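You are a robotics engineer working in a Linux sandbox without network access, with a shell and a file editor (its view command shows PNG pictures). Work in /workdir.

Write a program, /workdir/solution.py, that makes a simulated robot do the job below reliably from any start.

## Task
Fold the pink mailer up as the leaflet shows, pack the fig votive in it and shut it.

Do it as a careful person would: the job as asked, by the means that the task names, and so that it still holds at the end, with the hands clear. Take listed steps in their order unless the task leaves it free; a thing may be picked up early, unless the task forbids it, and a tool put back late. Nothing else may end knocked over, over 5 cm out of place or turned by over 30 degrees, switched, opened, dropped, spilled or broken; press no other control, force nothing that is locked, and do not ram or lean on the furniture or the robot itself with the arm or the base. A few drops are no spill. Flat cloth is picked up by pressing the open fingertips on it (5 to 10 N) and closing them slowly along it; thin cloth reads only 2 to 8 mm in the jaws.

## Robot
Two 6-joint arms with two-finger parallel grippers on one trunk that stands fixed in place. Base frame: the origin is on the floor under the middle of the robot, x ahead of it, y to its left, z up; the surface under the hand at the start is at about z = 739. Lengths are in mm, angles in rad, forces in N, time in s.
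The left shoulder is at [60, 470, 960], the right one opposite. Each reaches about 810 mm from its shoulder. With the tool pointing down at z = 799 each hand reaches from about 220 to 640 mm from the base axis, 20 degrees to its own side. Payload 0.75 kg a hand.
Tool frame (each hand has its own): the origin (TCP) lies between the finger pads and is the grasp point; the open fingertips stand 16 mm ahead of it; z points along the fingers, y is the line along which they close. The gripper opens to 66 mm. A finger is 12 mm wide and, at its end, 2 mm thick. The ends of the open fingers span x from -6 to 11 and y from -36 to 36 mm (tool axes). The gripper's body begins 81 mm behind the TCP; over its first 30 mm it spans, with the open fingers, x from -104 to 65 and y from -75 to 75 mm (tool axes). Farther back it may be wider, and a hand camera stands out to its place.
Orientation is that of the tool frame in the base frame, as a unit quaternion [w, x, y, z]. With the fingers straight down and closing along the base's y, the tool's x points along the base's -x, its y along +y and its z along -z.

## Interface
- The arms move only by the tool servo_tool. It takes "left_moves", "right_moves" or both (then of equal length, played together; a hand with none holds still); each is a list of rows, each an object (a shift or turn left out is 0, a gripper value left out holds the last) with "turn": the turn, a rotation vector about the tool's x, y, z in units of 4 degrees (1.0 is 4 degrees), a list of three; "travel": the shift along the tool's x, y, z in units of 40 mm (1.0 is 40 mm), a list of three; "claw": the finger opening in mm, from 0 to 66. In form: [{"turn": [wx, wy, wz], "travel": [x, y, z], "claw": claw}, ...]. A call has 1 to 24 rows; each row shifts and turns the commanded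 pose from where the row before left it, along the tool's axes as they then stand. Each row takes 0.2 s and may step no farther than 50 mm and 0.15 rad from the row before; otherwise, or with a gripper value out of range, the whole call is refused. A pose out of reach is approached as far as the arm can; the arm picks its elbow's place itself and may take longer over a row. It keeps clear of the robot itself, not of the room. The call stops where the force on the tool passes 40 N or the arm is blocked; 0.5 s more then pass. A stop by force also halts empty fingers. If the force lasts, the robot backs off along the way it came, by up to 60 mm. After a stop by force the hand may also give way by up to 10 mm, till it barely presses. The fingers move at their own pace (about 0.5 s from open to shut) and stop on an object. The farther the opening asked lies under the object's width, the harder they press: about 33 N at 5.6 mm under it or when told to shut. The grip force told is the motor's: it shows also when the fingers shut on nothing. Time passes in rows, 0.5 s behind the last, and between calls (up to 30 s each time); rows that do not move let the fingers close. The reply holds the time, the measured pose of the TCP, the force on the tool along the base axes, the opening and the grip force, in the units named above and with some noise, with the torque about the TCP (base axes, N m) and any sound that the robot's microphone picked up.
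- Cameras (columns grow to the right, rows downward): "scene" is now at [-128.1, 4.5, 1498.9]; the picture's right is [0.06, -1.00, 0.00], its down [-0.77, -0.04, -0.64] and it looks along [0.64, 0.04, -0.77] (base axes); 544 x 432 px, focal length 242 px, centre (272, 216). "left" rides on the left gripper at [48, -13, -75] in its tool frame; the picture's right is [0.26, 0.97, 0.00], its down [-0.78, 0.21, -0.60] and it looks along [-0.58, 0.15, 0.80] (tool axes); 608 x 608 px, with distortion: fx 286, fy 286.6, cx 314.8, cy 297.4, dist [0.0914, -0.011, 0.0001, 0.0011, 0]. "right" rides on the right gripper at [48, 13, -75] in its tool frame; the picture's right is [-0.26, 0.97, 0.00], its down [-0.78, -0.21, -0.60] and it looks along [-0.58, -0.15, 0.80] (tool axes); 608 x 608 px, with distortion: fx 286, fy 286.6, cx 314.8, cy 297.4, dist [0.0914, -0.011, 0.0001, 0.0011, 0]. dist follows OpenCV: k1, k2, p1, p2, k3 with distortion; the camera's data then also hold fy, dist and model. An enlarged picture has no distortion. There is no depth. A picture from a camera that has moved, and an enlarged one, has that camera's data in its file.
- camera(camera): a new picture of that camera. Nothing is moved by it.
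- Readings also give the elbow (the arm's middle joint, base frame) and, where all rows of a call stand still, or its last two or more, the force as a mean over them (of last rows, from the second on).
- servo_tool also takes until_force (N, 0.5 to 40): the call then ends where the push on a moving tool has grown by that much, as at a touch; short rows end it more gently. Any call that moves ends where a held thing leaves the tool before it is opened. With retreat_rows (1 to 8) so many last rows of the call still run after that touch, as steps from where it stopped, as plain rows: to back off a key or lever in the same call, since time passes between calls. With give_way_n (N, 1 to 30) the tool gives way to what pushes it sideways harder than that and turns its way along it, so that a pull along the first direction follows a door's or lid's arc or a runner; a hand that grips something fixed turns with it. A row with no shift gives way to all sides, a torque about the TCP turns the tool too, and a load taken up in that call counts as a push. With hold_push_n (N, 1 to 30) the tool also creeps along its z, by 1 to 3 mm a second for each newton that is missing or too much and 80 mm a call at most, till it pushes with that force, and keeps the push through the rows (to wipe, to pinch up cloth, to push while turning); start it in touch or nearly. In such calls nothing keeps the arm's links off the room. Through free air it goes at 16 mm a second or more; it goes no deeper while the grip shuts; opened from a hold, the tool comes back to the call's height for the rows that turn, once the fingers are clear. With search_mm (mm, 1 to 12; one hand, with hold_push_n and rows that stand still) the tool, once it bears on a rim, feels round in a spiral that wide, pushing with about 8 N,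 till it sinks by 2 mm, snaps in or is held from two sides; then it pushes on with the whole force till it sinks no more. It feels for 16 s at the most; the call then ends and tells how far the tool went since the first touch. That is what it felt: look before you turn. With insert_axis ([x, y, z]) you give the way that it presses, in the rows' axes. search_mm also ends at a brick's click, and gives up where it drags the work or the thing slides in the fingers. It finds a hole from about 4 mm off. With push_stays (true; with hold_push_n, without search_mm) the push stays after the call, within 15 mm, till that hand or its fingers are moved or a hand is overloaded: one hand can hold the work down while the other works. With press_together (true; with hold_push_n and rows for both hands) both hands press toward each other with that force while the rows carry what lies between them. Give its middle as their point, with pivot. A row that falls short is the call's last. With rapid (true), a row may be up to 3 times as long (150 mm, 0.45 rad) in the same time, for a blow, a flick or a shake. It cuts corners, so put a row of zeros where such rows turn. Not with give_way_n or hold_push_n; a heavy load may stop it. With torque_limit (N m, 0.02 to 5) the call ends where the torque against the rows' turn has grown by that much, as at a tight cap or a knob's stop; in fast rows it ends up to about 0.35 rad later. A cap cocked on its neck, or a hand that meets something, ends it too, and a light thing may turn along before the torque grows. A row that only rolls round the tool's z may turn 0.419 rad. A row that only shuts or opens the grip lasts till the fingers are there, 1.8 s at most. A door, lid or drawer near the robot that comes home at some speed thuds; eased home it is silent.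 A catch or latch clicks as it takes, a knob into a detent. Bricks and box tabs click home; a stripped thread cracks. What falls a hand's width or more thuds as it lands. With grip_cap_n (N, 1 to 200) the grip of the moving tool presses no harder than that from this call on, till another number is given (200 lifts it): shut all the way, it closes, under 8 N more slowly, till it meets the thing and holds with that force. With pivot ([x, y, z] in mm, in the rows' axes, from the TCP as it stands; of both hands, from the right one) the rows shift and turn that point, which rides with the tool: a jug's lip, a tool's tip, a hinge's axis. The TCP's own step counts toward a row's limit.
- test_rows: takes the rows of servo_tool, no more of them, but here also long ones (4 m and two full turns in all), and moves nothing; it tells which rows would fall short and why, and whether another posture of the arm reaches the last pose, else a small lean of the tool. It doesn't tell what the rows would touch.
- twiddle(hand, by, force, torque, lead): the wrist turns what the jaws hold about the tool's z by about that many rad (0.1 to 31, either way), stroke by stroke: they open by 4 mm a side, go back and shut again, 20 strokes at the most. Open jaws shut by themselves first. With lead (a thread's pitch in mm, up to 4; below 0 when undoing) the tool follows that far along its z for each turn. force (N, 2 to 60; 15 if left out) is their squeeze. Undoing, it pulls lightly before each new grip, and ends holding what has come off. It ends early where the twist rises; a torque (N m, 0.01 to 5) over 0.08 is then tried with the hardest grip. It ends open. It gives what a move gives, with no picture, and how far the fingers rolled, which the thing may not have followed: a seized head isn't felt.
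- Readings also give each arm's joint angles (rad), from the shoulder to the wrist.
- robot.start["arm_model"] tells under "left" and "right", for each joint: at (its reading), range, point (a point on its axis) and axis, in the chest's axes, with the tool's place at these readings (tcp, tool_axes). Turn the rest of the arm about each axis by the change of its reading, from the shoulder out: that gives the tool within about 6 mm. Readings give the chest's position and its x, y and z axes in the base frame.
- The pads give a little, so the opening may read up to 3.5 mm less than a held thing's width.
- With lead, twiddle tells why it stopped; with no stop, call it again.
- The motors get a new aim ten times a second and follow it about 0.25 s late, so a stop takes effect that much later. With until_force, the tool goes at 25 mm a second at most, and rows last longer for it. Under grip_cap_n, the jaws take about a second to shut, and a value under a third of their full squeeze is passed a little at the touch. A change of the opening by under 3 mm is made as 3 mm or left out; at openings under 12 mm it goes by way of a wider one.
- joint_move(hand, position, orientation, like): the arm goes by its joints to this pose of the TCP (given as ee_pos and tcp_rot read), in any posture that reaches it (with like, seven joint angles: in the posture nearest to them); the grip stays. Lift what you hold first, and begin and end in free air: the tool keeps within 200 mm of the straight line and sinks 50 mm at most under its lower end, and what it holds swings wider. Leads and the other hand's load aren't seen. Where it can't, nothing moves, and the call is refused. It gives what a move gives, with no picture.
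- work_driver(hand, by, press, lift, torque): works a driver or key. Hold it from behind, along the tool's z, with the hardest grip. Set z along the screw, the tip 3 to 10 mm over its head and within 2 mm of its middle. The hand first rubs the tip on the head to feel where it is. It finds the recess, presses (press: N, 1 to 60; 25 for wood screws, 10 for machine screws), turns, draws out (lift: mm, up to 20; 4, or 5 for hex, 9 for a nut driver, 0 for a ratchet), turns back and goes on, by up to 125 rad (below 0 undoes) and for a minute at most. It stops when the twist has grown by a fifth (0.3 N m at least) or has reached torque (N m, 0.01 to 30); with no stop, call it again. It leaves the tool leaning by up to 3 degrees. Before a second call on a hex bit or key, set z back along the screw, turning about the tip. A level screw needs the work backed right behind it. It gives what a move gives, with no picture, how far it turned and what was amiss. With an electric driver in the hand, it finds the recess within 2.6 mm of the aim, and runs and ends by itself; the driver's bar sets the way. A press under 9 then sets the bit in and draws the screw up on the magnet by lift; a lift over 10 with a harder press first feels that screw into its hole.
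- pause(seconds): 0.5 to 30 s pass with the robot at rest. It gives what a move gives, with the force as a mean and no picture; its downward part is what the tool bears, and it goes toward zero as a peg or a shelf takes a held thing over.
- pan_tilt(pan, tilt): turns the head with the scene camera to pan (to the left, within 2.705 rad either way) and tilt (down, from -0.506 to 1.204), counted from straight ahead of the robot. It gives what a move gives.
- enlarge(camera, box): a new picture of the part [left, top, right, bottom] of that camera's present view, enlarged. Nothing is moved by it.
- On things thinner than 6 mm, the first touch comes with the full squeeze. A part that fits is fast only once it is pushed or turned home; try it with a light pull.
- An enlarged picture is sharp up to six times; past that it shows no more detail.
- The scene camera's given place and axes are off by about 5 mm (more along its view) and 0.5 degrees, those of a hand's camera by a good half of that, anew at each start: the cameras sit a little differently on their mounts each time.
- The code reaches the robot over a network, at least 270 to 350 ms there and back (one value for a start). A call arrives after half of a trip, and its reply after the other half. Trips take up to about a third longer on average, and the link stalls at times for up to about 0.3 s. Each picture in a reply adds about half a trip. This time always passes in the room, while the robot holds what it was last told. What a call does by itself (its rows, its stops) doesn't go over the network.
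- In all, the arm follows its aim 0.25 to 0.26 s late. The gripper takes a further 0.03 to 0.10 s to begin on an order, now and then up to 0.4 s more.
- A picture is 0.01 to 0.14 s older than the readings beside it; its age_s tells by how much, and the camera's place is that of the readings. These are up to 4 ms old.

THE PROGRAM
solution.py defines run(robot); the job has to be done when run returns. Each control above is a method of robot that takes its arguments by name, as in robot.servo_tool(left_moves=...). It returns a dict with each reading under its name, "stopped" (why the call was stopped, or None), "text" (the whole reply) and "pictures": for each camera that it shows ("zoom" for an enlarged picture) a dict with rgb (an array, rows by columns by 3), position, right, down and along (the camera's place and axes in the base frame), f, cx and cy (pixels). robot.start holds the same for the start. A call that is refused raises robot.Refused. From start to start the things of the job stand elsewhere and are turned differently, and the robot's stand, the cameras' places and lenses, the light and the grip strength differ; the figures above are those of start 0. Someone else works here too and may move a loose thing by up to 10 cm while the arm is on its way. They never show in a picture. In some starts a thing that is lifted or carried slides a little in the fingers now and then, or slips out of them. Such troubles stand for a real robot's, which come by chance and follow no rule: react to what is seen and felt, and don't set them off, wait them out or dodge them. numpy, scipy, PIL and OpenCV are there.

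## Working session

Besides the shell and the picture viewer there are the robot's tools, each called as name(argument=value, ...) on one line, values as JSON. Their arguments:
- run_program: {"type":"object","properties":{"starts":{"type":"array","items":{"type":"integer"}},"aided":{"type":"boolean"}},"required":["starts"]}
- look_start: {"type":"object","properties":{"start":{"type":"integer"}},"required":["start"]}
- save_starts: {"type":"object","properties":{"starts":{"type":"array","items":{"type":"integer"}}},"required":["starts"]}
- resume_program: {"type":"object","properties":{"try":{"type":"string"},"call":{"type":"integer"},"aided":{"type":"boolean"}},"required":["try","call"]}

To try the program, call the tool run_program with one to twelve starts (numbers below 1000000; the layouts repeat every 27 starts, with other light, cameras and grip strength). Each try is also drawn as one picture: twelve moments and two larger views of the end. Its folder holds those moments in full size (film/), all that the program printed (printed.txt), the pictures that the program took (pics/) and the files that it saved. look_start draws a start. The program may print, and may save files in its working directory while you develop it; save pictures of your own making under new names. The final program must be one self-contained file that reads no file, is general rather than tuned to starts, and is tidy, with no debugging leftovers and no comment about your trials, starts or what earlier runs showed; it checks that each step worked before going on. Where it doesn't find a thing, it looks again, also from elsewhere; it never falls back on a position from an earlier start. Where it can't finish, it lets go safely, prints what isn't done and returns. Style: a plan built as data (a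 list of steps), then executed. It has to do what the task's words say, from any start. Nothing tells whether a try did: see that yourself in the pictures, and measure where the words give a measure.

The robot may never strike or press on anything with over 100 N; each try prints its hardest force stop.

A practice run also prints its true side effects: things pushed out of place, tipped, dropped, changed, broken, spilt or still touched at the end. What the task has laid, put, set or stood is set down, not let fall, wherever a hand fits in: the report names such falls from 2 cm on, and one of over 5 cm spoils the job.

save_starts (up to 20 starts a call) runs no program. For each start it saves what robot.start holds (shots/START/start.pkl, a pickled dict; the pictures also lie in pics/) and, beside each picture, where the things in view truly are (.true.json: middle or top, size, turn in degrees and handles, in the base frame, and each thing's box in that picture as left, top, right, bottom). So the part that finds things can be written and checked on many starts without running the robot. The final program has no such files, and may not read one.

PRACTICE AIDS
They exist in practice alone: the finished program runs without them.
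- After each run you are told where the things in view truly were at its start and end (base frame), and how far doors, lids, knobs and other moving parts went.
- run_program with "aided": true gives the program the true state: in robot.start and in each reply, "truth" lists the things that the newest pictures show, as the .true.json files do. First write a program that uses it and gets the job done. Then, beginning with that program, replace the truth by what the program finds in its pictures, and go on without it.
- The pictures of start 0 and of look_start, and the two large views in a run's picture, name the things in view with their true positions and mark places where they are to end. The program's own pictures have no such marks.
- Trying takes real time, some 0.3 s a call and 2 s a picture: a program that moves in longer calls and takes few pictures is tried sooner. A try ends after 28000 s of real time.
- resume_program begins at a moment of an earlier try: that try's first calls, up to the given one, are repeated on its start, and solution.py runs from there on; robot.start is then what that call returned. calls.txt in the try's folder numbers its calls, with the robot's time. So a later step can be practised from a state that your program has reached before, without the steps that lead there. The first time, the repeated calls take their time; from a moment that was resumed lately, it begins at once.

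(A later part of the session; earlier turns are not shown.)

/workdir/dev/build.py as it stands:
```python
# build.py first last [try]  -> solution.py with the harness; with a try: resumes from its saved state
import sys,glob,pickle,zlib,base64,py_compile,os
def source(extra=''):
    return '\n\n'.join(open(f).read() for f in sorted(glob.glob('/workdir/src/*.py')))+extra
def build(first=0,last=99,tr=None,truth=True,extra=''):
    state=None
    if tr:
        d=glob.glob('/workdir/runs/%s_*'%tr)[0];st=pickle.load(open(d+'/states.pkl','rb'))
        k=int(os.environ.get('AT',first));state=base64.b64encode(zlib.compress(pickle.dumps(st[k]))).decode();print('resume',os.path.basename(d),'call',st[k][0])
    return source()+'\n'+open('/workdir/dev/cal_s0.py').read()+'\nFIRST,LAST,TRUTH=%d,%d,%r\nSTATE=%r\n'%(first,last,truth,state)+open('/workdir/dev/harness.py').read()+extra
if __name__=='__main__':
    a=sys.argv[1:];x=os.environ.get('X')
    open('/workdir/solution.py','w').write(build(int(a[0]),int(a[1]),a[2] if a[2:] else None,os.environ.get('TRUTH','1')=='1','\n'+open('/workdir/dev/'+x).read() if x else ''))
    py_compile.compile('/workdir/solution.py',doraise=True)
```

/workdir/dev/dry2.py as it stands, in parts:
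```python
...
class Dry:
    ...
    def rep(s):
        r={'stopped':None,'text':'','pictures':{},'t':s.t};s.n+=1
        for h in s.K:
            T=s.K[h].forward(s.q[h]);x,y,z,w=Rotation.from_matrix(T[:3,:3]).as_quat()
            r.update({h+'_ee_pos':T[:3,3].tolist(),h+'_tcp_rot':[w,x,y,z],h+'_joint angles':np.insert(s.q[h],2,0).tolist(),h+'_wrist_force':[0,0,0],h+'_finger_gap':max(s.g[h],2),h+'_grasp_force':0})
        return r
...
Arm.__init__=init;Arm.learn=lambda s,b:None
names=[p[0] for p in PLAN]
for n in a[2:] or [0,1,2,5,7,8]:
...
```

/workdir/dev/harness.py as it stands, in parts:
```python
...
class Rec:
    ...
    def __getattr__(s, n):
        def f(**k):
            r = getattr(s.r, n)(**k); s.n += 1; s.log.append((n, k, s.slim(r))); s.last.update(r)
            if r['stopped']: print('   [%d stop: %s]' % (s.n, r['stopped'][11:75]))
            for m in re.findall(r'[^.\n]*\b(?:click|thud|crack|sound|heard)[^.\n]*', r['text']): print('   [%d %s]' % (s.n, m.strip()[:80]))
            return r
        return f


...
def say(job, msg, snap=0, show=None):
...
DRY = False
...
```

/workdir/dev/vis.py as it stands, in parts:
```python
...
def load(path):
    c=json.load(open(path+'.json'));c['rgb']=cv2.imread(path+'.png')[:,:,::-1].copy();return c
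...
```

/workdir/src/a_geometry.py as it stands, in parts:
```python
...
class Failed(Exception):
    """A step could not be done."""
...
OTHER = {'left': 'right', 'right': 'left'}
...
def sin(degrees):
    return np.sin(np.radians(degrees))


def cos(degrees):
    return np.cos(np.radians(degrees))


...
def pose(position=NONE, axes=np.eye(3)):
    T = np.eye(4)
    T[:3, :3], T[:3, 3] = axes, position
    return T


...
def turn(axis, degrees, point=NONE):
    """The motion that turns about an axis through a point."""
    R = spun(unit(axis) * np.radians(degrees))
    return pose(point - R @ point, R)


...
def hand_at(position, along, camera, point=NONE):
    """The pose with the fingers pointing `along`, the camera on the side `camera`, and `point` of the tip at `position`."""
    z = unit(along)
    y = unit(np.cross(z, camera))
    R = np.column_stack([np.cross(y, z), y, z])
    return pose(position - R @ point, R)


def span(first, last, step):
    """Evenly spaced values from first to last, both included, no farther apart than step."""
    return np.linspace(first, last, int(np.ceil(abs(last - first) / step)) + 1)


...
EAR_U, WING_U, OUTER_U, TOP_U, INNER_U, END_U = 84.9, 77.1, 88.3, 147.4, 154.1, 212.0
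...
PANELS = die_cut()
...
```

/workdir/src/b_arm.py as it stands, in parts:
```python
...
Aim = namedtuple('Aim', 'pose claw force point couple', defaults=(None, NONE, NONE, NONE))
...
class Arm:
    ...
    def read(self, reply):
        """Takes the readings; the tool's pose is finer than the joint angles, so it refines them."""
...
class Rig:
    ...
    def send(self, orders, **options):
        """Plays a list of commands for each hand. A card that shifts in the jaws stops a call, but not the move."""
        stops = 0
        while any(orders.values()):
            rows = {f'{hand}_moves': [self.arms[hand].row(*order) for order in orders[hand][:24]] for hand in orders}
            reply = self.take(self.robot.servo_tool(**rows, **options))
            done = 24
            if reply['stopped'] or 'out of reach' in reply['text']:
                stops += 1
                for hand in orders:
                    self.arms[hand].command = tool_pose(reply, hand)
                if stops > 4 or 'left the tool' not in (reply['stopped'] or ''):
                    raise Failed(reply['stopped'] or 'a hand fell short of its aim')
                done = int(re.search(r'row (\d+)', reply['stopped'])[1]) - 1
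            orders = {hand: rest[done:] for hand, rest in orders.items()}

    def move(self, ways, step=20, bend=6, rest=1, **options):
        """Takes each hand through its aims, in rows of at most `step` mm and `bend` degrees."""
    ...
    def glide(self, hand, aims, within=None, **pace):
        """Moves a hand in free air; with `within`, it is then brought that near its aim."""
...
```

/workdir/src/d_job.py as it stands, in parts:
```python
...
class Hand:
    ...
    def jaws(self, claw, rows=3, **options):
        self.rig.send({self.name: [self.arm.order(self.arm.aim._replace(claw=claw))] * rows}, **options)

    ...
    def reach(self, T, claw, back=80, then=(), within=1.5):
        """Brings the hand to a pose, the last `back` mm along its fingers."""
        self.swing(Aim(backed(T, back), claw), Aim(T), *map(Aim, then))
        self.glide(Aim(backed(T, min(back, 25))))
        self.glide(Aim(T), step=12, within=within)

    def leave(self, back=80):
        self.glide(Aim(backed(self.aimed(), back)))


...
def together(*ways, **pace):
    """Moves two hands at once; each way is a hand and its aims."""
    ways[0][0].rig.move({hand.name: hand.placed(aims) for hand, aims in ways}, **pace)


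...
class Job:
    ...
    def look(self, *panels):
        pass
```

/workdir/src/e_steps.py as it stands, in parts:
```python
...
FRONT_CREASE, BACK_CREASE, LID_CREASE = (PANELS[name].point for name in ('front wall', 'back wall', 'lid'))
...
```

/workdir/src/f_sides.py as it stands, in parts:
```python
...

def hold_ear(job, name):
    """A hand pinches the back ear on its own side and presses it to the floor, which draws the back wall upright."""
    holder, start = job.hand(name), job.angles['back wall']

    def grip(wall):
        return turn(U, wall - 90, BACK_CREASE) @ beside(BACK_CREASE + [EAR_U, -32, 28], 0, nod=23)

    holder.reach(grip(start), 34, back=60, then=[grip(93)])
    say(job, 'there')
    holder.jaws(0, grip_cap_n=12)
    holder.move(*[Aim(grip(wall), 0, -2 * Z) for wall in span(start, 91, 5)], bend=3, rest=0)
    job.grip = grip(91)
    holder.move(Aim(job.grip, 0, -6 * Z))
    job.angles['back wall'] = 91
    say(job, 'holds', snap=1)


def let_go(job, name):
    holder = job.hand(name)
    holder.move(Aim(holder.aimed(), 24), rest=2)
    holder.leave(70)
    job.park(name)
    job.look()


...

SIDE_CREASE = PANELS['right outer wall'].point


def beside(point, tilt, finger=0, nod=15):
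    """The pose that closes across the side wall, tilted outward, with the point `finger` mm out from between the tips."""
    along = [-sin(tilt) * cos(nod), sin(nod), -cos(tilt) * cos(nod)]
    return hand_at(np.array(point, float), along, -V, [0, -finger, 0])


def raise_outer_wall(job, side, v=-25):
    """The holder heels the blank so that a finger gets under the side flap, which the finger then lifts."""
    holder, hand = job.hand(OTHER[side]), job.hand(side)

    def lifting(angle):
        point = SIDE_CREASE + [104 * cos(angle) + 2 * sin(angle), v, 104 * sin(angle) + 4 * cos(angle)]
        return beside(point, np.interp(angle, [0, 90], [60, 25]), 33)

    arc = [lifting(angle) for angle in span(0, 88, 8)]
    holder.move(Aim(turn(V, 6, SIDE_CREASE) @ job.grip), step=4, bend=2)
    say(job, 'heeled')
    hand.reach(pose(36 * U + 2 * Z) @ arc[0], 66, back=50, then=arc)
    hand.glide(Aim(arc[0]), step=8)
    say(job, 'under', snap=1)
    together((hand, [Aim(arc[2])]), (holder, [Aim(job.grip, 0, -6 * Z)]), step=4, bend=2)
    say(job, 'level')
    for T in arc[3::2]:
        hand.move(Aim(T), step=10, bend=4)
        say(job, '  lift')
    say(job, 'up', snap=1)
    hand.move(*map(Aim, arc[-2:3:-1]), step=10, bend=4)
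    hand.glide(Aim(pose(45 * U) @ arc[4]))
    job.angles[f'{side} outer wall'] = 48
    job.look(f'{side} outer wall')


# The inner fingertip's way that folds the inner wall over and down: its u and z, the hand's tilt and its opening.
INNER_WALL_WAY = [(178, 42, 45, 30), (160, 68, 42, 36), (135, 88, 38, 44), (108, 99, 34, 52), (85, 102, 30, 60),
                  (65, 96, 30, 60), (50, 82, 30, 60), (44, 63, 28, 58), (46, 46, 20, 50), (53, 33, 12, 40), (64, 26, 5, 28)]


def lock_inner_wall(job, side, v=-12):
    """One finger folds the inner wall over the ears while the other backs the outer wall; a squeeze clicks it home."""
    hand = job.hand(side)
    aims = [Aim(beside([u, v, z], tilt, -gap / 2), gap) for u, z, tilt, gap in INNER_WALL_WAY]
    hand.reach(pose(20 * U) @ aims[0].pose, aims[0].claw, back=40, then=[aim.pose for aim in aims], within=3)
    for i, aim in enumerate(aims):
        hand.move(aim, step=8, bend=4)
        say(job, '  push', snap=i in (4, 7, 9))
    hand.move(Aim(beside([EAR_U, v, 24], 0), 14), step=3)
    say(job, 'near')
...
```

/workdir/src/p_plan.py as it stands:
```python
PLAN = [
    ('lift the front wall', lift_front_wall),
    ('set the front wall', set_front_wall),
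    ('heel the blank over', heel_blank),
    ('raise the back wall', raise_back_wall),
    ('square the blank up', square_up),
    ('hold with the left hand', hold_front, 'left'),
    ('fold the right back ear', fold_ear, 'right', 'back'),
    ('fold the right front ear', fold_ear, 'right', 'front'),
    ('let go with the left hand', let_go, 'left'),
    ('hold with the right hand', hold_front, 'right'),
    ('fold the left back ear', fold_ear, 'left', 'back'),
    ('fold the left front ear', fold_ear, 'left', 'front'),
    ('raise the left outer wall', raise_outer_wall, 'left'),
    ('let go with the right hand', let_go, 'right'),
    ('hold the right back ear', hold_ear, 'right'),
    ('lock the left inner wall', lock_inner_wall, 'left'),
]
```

```bash
cd /workdir; python3 - <<'E'
import pickle,re
L=pickle.load(open('runs/045_start0/log.pkl','rb'))
print(L[-1][2]['text'][-600:]);print('----');print(L[-6][2]['text'][-300:]);print([k for k in L[-6][2]])
E
```

```text
t take that pose from this posture; short by 0.0 mm and 0.052 rad)
right_ee_pos: [379.0, -29.0, 790.3]
right_tcp_rot: [0.235, 0.003, 0.972, 0.004]
right_wrist_force: [-0.6, -2.5, -0.8]
right_mean force: [0.25, -1.41, 0.74]
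right_torque: [0.1, -0.18, 0.12]
right_finger_gap: 2.4
right_grasp_force: 12.9
right_joint angles: [1.093, 0.752, 0.0, 1.422, -0.583, 0.819, 1.471]
right_elbow: [174.0, -249.0, 1138.9]
left joints allow a turn about the tool's z of: [4.189, -1.745]
chest position: [0.2, 0.2, 960.0]
chest axes: [[1.0, 0.0, 0.0], [0.0, 1.0, 0.0], [0.0, 0.0, 1.0]]
head pan, tilt: [0.058, 0.878]
----
2, 0.0, 1.422, -0.585, 0.815, 1.471]
right_elbow: [173.9, -249.0, 1138.1]
left joints allow a turn about the tool's z of: [4.189, -1.745]
chest position: [0.1, 0.1, 960.0]
chest axes: [[1.0, 0.0, 0.0001], [0.0, 1.0, 0.0001], [-0.0001, -0.0001, 1.0]]
head pan, tilt: [0.058, 0.878]
heard: click, click
['stopped', 'text', 't', 'left_ee_pos', 'left_tcp_rot', 'left_wrist_force', 'left_torque', 'left_finger_gap', 'left_grasp_force', 'left_joint angles', 'left_elbow', 'right_ee_pos', 'right_tcp_rot', 'right_wrist_force', 'right_torque', 'right_finger_gap', 'right_grasp_force', 'right_joint angles', 'right_elbow', "left joints allow a turn about the tool's z of", 'chest position', 'chest axes', 'head pan, tilt', 'heard', 'truth', 'pictures']
```

View /workdir/pics/a.png

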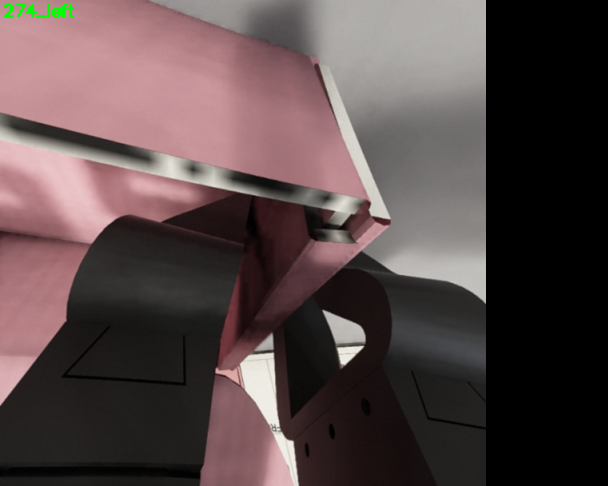

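```bash
cd /workdir; python3 - <<'E'
import pickle,re
L=pickle.load(open('runs/045_start0/log.pkl','rb'))
t=L[-1][2]['text'];i=t.find('reach');print(t[i-200:i+300])
E
```

```text
4]
left_torque: [0.17, 0.02, -0.03]
left_finger_gap: 29.9
left_grasp_force: 0.0
left_joint angles: [0.956, 0.586, 0.0, 1.817, -0.396, 0.595, 1.255]
left_elbow: [185.0, 294.1, 1176.9]
left hand out of reach, approached as far as the arm can: row 1 (row 1: the arm can't take that pose from this posture; short by 0.0 mm and 0.052 rad)
right_ee_pos: [379.0, -29.0, 790.3]
right_tcp_rot: [0.235, 0.003, 0.972, 0.004]
right_wrist_force: [-0.6, -2.5, -0.8]
right_mean force: [0.25, -1.41, 0.74]
right_torq
```

```bash
cd /workdir; python3 - <<'E'
s=open('src/b_arm.py').read()
s=s.replace("""        self.clicks += len(re.findall(r'\\bclicks?\\b', reply['text']))
""","""        self.clicks += str(reply.get('heard')).count('click')
""")
s=s.replace("""            if reply['stopped'] or 'out of reach' in reply['text']:
""","""            short = [float(mm) + 100 * float(rad) for mm, rad in re.findall(r'by ([\\d.]+) mm and ([\\d.]+) rad', reply['text'])]
            if reply['stopped'] or 'out of reach' in reply['text'] and max(short, default=np.inf) > 8:
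""")
open('src/b_arm.py','w').write(s)
s=open('dev/harness.py').read()
s=s.replace("""            for m in re.findall(r'[^.\\n]*\\b(?:click|thud|crack|sound|heard)[^.\\n]*', r['text']): print('   [%d %s]' % (s.n, m.strip()[:80]))
""","""            if r.get('heard'): print('   [%d heard %s]' % (s.n, r['heard']))
            for m in re.findall(r'(\\w+) hand out of reach[^(]*\\(([^\\n]*)', r['text']): print('   [%d %s short: %s]' % (s.n, m[0], m[1][-60:]))
""")
open('dev/harness.py','w').write(s)

s=open('src/f_sides.py').read()
i=s.index('def hold_ear');j=s.index('def let_go')
s=s[:i]+'''def beside(point, tilt, finger=0, nod=15):
    """The pose that closes across the side wall, tilted outward, with the point `finger` mm out from between the tips."""
    along = [-sin(tilt) * cos(nod), sin(nod), -cos(tilt) * cos(nod)]
    return hand_at(np.array(point, float), along, -V, [0, -finger, 0])


SIDE_CREASE = PANELS['right outer wall'].point
SIDE_GRIP = beside([EAR_U, 24, 29], 3, nod=22)


def hold_ear(job, name):
    """A hand pinches the back ear on its own side and presses it to the floor, which draws the back wall upright."""
    holder, start = job.hand(name), job.angles['back wall']

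    def grip(wall):
        return turn(U, wall - 90, BACK_CREASE) @ SIDE_GRIP

    holder.reach(grip(start), 34, back=60, then=[grip(93)])
    holder.jaws(0, grip_cap_n=20)
    holder.move(*[Aim(grip(wall), 0, -3 * Z) for wall in span(start, 91, 5)], bend=3, rest=0)
    job.grip = pose(-2 * Z) @ grip(91)
    holder.move(Aim(job.grip, 0, -7 * Z))
    job.angles['back wall'] = 91
    say(job, 'holds')


def hold_side(job, name):
    """A hand pinches the locked side wall on its own side and bears down on it."""
    holder = job.hand(name)
    job.grip = SIDE_GRIP
    holder.reach(job.grip, 30, back=60)
    holder.jaws(0, grip_cap_n=200)
    holder.move(Aim(job.grip, 0, -6 * Z))
    say(job, 'holds')


'''+s[j:]
i=s.index("SIDE_CREASE = PANELS['right outer wall'].point\n\n\ndef beside");j=s.index('def raise_outer_wall')
s=s[:i]+s[j:]
i=s.index('def raise_outer_wall')
s=s[:i]+'''def raise_outer_wall(job, side, v=-25):
    """The holder heels the blank so that a finger gets under the side flap, which the finger then lifts."""
    holder, hand = job.hand(OTHER[side]), job.hand(side)

    def lifting(angle):
        point = SIDE_CREASE + [104 * cos(angle) + 2 * sin(angle), v, 104 * sin(angle) + 4 * cos(angle)]
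        return beside(point, np.interp(angle, [0, 90], [60, 25]), 33)

    arc = [lifting(angle) for angle in span(0, 96, 8)]
    holder.move(Aim(turn(V, 6, SIDE_CREASE) @ job.grip), step=4, bend=2)
    hand.reach(pose(36 * U + 2 * Z) @ arc[0], 66, back=50, then=arc)
    hand.glide(Aim(arc[0]), step=8)
    say(job, 'under')
    together((hand, [Aim(arc[2])]), (holder, [Aim(job.grip, 0, -6 * Z)]), step=4, bend=2)
    hand.move(*map(Aim, arc[3:]), step=10, bend=4)
    say(job, 'up')
    hand.move(*map(Aim, arc[-2:3:-1]), step=10, bend=4)
    hand.glide(Aim(pose(45 * U) @ arc[4]))
    job.angles[f'{side} outer wall'] = 46
    job.look(f'{side} outer wall')


# The inner fingertip's way that folds the inner wall over and down: its u and z, the hand's tilt and its opening.
INNER_WALL_WAY = [(178, 42, 45, 30), (160, 68, 42, 36), (135, 88, 38, 44), (108, 99, 34, 52), (86, 102, 30, 60),
                  (66, 96, 30, 60), (51, 82, 30, 60), (45, 63, 28, 58), (46, 45, 20, 50), (51, 30, 12, 42),
                  (56, 17, 5, 35), (61, 12, 0, 29)]


def lock_inner_wall(job, side, v=-18, nod=24):
    """One finger folds the inner wall over the ears while the other backs the outer wall; a squeeze clicks it home."""
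    hand, clicks = job.hand(side), job.rig.clicks

    def squeezing(z, tilt=0, press=0):
        return Aim(beside([89.5, v, z], tilt, 4.5, nod), 0, -press * Z)

    aims = [Aim(beside([u, v, z], tilt, -gap / 2, nod), gap) for u, z, tilt, gap in INNER_WALL_WAY]
    hand.reach(pose(20 * U) @ aims[0].pose, aims[0].claw, back=40, then=[aim.pose for aim in aims], within=3)
    hand.move(*aims, step=8, bend=4)
    say(job, 'over')
    for _ in range(4):
        hand.move(squeezing(12), step=3, rest=4, grip_cap_n=200)
        say(job, 'squeezed')
        if hand.arm.gap > 11:
            hand.move(squeezing(12, 10), squeezing(12), bend=2)
            say(job, 'rocked')
        hand.jaws(0, grip_cap_n=7)
        hand.move(squeezing(7, press=8), step=1.5, rest=2)
        say(job, 'slid')
        if job.rig.clicks > clicks:
            break
        hand.move(Aim(beside([90.5, v, 14], 0, 10, nod), 20), step=3)
    else:
        raise Failed(f'the {side} inner wall did not click')
    hand.move(Aim(squeezing(10).pose, 26), step=3, rest=2)
    say(job, 'open')
    hand.leave(80)
    job.angles.update({f'{side} {panel}': 90 for panel in ('outer wall', 'wall top', 'inner wall')})
    job.look(f'{side} inner wall')
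'''
open('src/f_sides.py','w').write(s)
s=open('src/p_plan.py').read()
s=s.replace("""lock_inner_wall, 'left'),
""","""lock_inner_wall, 'left'),
    ('let go with the right hand', let_go, 'right'),
    ('hold the left wall', hold_side, 'left'),
    ('raise the right outer wall', raise_outer_wall, 'right'),
    ('lock the right inner wall', lock_inner_wall, 'right'),
    ('let go with the left hand', let_go, 'left'),
""")
open('src/p_plan.py','w').write(s)
s=open('dev/dry2.py').read()
s=s.replace("r={'stopped':None,","r={'heard':'click','stopped':None,")
s=s.replace("names=[p[0] for p in PLAN]","PLAN=[('%d %s'%(i,p[0]),*p[1:]) for i,p in enumerate(PLAN)];names=[p[0] for p in PLAN]")
open('dev/dry2.py','w').write(s)
E
cd dev; python3 dry2.py 14 20 0 7;  python3 build.py 14 20 042
```

```text
   [1 heard click]
   [2 heard click]
   [3 heard click]
   [4 heard click]
   [5 heard click]
   [6 heard click]
   [7 heard click]
   [8 heard click]
   [9 heard click]
   [10 heard click]
   [11 heard click]
   [12 heard click]
   [13 heard click]
   [14 heard click]
   [15 heard click]
   [16 heard click]
   [17 heard click]
   [18 heard click]
   [19 heard click]
   [20 heard click]
   [21 heard click]
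   [22 heard click]
   [23 heard click]
   [24 heard click]
   [25 heard click]
   [26 heard click]
   [27 heard click]
   [28 heard click]
   [29 heard click]
   [30 heard click]
   [31 heard click]
   [32 heard click]
   [33 heard click]
   [34 heard click]
   [35 heard click]
   [36 heard click]
   [37 heard click]
   [38 heard click]
   [39 heard click]
   [40 heard click]
   [41 heard click]
   [42 heard click]
   [43 heard click]
   [44 heard click]
   [45 heard click]
   [46 heard click]
   [47 heard click]
   [48 heard click]
   [49 heard click]
   [50 heard click]
   [51 heard click]
   [52 heard click]
   [53 heard click]
   [54 heard click]
   [55 heard click]
   [56 heard click]
   [57 heard click]
   [58 heard click]
   [59 heard click]
   [60 heard click]
   [61 heard click]
   [62 heard click]
   [63 heard click]
   [64 heard click]
   [65 heard click]
   [66 heard click]
   [67 heard click]
   [68 heard click]
   [69 heard click]
   [70 heard click]
   [71 heard click]
   [72 heard click]
   [73 heard click]
   [74 heard click]
   [75 heard click]
   [76 heard click]
   [77 heard click]
   [78 heard click]
   [79 heard click]
   [80 heard click]
   [81 heard click]
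   [82 heard click]
   [83 heard click]
   [84 heard click]
   [85 heard click]
   [86 heard click]
   [87 heard click]
   [88 heard click]
   [89 heard click]
   [90 heard click]
   [91 heard click]
   [92 heard click]
   [93 heard click]
   [94 heard click]
   [95 heard click]
   [96 heard click]
   [97 heard click]
   [98 heard click]
   [99 heard click]
   [100 heard click]
   [101 heard click]
   [102 heard click]
   [103 heard click]
   [104 heard click]
   [105 heard click]
   [106 heard click]
   [107 heard click]
   [108 heard click]
   [109 heard click]
   [110 heard click]
   [111 heard click]
   [112 heard click]
   [113 heard click]
   [114 heard click]
   [115 heard click]
   [116 heard click]
   [117 heard click]
   [118 heard click]
   [119 heard click]
   [120 heard click]
   [121 heard click]
   [122 heard click]
   [123 heard click]
   [124 heard click]
   [125 heard click]
   [126 heard click]
   [127 heard click]
   [128 heard click]
   [129 heard click]
   [130 heard click]
   [131 heard click]
   [132 heard click]
   [133 heard click]
   [134 heard click]
   [135 heard click]
   [136 heard click]
   [137 heard click]
   [138 heard click]
   [139 heard click]
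   [140 heard click]
   [141 heard click]
   [142 heard click]
   [143 heard click]
   [144 heard click]
   [145 heard click]
   [146 heard click]
   [147 heard click]
   [148 heard click]
   [149 heard click]
   [150 heard click]
   [151 heard click]
   [152 heard click]
   [153 heard click]
   [154 heard click]
   [155 heard click]
   [156 heard click]
   [157 heard click]
   [158 heard click]
   [159 heard click]
   [160 heard click]
   [161 heard click]
   [162 heard click]
   [163 heard click]
   [164 heard click]
   [165 heard click]
   [166 heard click]
   [167 heard click]
   [168 heard click]
   [169 heard click]
   [170 heard click]
   [171 heard click]
   [172 heard click]
   [173 heard click]
   [174 heard click]
   [175 heard click]
   [176 heard click]
   [177 heard click]
   [178 heard click]
   [179 heard click]
   [180 heard click]
   [181 heard click]
   [182 heard click]
   [183 heard click]
   [184 heard click]
   [185 heard click]
start 0 [392.  53.] 185 calls 382 s
    15 lock the left inner wall: l rail/left inner wall 4; l singular 1; l jump -89
    18 raise the right outer wall: r singular 7; r jump -86
    19 lock the right inner wall: r rail/right inner wall 4; r singular 16
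   [1 heard click]
   [2 heard click]
   [3 heard click]
   [4 heard click]
   [5 heard click]
   [6 heard click]
   [7 heard click]
   [8 heard click]
   [9 heard click]
   [10 heard click]
   [11 heard click]
   [12 heard click]
   [13 heard click]
   [14 heard click]
   [15 heard click]
   [16 heard click]
   [17 heard click]
   [18 heard click]
   [19 heard click]
   [20 heard click]
   [21 heard click]
   [22 heard click]
   [23 heard click]
   [24 heard click]
   [25 heard click]
   [26 heard click]
   [27 heard click]
   [28 heard click]
   [29 heard click]
   [30 heard click]
   [31 heard click]
   [32 heard click]
   [33 heard click]
   [34 heard click]
   [35 heard click]
   [36 heard click]
   [37 heard click]
   [38 heard click]
   [39 heard click]
   [40 heard click]
   [41 heard click]
   [42 heard click]
   [43 heard click]
   [44 heard click]
   [45 heard click]
   [46 heard click]
   [47 heard click]
   [48 heard click]
   [49 heard click]
   [50 heard click]
   [51 heard click]
   [52 heard click]
   [53 heard click]
   [54 heard click]
   [55 heard click]
   [56 heard click]
   [57 heard click]
   [58 heard click]
   [59 heard click]
   [60 heard click]
   [61 heard click]
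   [62 heard click]
   [63 heard click]
   [64 heard click]
   [65 heard click]
   [66 heard click]
   [67 heard click]
   [68 heard click]
   [69 heard click]
   [70 heard click]
   [71 heard click]
   [72 heard click]
   [73 heard click]
   [74 heard click]
   [75 heard click]
   [76 heard click]
   [77 heard click]
   [78 heard click]
   [79 heard click]
   [80 heard click]
   [81 heard click]
   [82 heard click]
   [83 heard click]
   [84 heard click]
   [85 heard click]
   [86 heard click]
   [87 heard click]
   [88 heard click]
   [89 heard click]
   [90 heard click]
   [91 heard click]
   [92 heard click]
   [93 heard click]
   [94 heard click]
   [95 heard click]
   [96 heard click]
   [97 heard click]
   [98 heard click]
   [99 heard click]
   [100 heard click]
   [101 heard click]
   [102 heard click]
   [103 heard click]
   [104 heard click]
   [105 heard click]
   [106 heard click]
   [107 heard click]
   [108 heard click]
   [109 heard click]
   [110 heard click]
   [111 heard click]
   [112 heard click]
   [113 heard click]
   [114 heard click]
   [115 heard click]
   [116 heard click]
   [117 heard click]
   [118 heard click]
   [119 heard click]
   [120 heard click]
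   [121 heard click]
   [122 heard click]
   [123 heard click]
   [124 heard click]
   [125 heard click]
   [126 heard click]
   [127 heard click]
   [128 heard click]
   [129 heard click]
   [130 heard click]
   [131 heard click]
   [132 heard click]
   [133 heard click]
   [134 heard click]
   [135 heard click]
   [136 heard click]
   [137 heard click]
   [138 heard click]
   [139 heard click]
   [140 heard click]
   [141 heard click]
   [142 heard click]
   [143 heard click]
   [144 heard click]
   [145 heard click]
   [146 heard click]
   [147 heard click]
   [148 heard click]
   [149 heard click]
   [150 heard click]
   [151 heard click]
   [152 heard click]
   [153 heard click]
   [154 heard click]
   [155 heard click]
   [156 heard click]
   [157 heard click]
   [158 heard click]
   [159 heard click]
   [160 heard click]
   [161 heard click]
   [162 heard click]
   [163 heard click]
   [164 heard click]
   [165 heard click]
   [166 heard click]
   [167 heard click]
   [168 heard click]
   [169 heard click]
   [170 heard click]
   [171 heard click]
   [172 heard click]
   [173 heard click]
   [174 heard click]
   [175 heard click]
   [176 heard click]
   [177 heard click]
   [178 heard click]
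   [179 heard click]
   [180 heard click]
   [181 heard click]
   [182 heard click]
   [183 heard click]
   [184 heard click]
   [185 heard click]
start 7 [357. 159.] 185 calls 383 s
    15 lock the left inner wall: l dummy/leaflet 5; l fing+1/leaflet 7; l rail/left inner wall 3; Lrail/Rrail 14; l singular 2
    18 raise the right outer wall: r singular 2; r jump -141
    19 lock the right inner wall: r rail/right inner wall 3; Lrail/Rrail 14; r singular 19
resume 042_start0 call 201
```

```bash
cd /workdir; python3 - <<'E'
s=open('dev/harness.py').read()
s=s.replace("if r.get('heard'): print","if r.get('heard') and not DRY: print")
open('dev/harness.py','w').write(s)
s=open('src/f_sides.py').read()
s=s.replace("def beside(point, tilt, finger=0, nod=15):","def beside(point, tilt, finger=0, nod=0):")
i=s.index("# The inner fingertip's way");j=s.index('def lock_inner_wall')
s=s[:i]+'''# The inner fingertip's way that folds the inner wall over and down: its u and z, the hand's tilt, nod and opening.
INNER_WALL_WAY = [(178, 42, 45, 0, 30), (160, 68, 42, 0, 36), (135, 88, 38, 0, 44), (108, 99, 34, 0, 52),
                  (86, 102, 30, 0, 60), (66, 96, 30, 2, 60), (51, 82, 30, 5, 60), (45, 63, 28, 9, 58),
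                  (46, 45, 20, 14, 50), (51, 30, 12, 19, 42), (56, 17, 5, 22, 35), (61, 12, 0, 24, 29)]


'''+s[j:]
s=s.replace("v=-18, nod=24):","v=-18):").replace("tilt, 4.5, nod)","tilt, 4.5, 24)").replace("0, 10, nod)","0, 10, 24)").replace("for u, z, tilt, gap in INNER","for u, z, tilt, nod, gap in INNER")
open('src/f_sides.py','w').write(s)
E
cd dev; python3 dry2.py 14 20 0 7 | cut -c1-200 | head -30;  python3 build.py 14 20 042
```

```text
start 0 [392.  53.] 185 calls 383 s
    15 lock the left inner wall: l rail/left inner wall 5; Lrail/Rrail 14
    19 lock the right inner wall: r rail/right inner wall 5; Lrail/Rrail 14
start 7 [357. 159.] 185 calls 384 s
    15 lock the left inner wall: l rail/left inner wall 4
    19 lock the right inner wall: r rail/right inner wall 4
resume 042_start0 call 201
```

```bash
cd /workdir; ls; ls src dev runs | head -100; wc -l src/*.py dev/*.py
```

```text
__pycache__
dev
geo.py
pics
runs
shots
solution.py
src
start0
summ.py
dev:
an10.py
an11.py
an12.py
an13.py
an14.py
an15.py
an3.py
an4.py
an5.py
an6.py
an7.py
an8.py
an9.py
arm.py
armlib.py
base.py
body.py
build.py
cal0.py
cal1.py
cal2.py
cal3.py
cal4.py
cal_s0.py
calviews.pkl
col.py
ctl.py
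dry.py
dry2.py
e1.py
e10.py
e11.py
e12.py
e13.py
e2.py
e3.py
e4.py
e5.py
e6.py
e7.py
e8.py
e9.py
exp.py
fing.py
fit0.py
harness.py
k.py
kin.py
mk.sh
ov.py
plan2.py
sheet.py
t1.py
t2.py
t3.py
tl.py
views.pkl
vis.py
x1.py
x2.py
x3.py
x4.py

runs:
002_start1
004_start0
005_start0
006_start0
007_start0
008_start0
009_start0
010_start0
011_start0
012_start0
013_start0
014_start0
015_start0
016_start0
017_start0
018_start0
019_start0
020_start0
021_start0
022_start0
023_start0
024_start0
025_start0
026_start0
027_start0
028_start0
029_start0
030_start0
031_start0
032_start0
033_start0
034_start0
035_start0
036_start0
037_start0
   140 src/a_geometry.py
   258 src/b_arm.py
    96 src/d_job.py
   139 src/e_steps.py
   146 src/f_sides.py
    23 src/p_plan.py
    12 dev/an10.py
     8 dev/an11.py
    16 dev/an12.py
    26 dev/an13.py
    21 dev/an14.py
     7 dev/an15.py
    14 dev/an3.py
    17 dev/an4.py
    26 dev/an5.py
    37 dev/an6.py
    14 dev/an7.py
    45 dev/an8.py
    33 dev/an9.py
    35 dev/arm.py
    78 dev/armlib.py
    43 dev/base.py
    30 dev/body.py
    14 dev/build.py
    43 dev/cal0.py
    22 dev/cal1.py
    29 dev/cal2.py
    25 dev/cal3.py
    20 dev/cal4.py
     1 dev/cal_s0.py
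    49 dev/col.py
   103 dev/ctl.py
    25 dev/dry.py
    84 dev/dry2.py
    38 dev/e1.py
    17 dev/e10.py
    29 dev/e11.py
    28 dev/e12.py
    25 dev/e13.py
    18 dev/e2.py
    24 dev/e3.py
    28 dev/e4.py
    25 dev/e5.py
    20 dev/e6.py
    16 dev/e7.py
    17 dev/e8.py
    29 dev/e9.py
    38 dev/exp.py
    53 dev/fing.py
    56 dev/fit0.py
   113 dev/harness.py
    20 dev/k.py
    28 dev/kin.py
    17 dev/ov.py
    12 dev/plan2.py
    10 dev/sheet.py
     5 dev/t1.py
    11 dev/t2.py
     9 dev/t3.py
    11 dev/tl.py
    21 dev/vis.py
    17 dev/x1.py
    13 dev/x2.py
     9 dev/x3.py
    18 dev/x4.py
  2454 total
```

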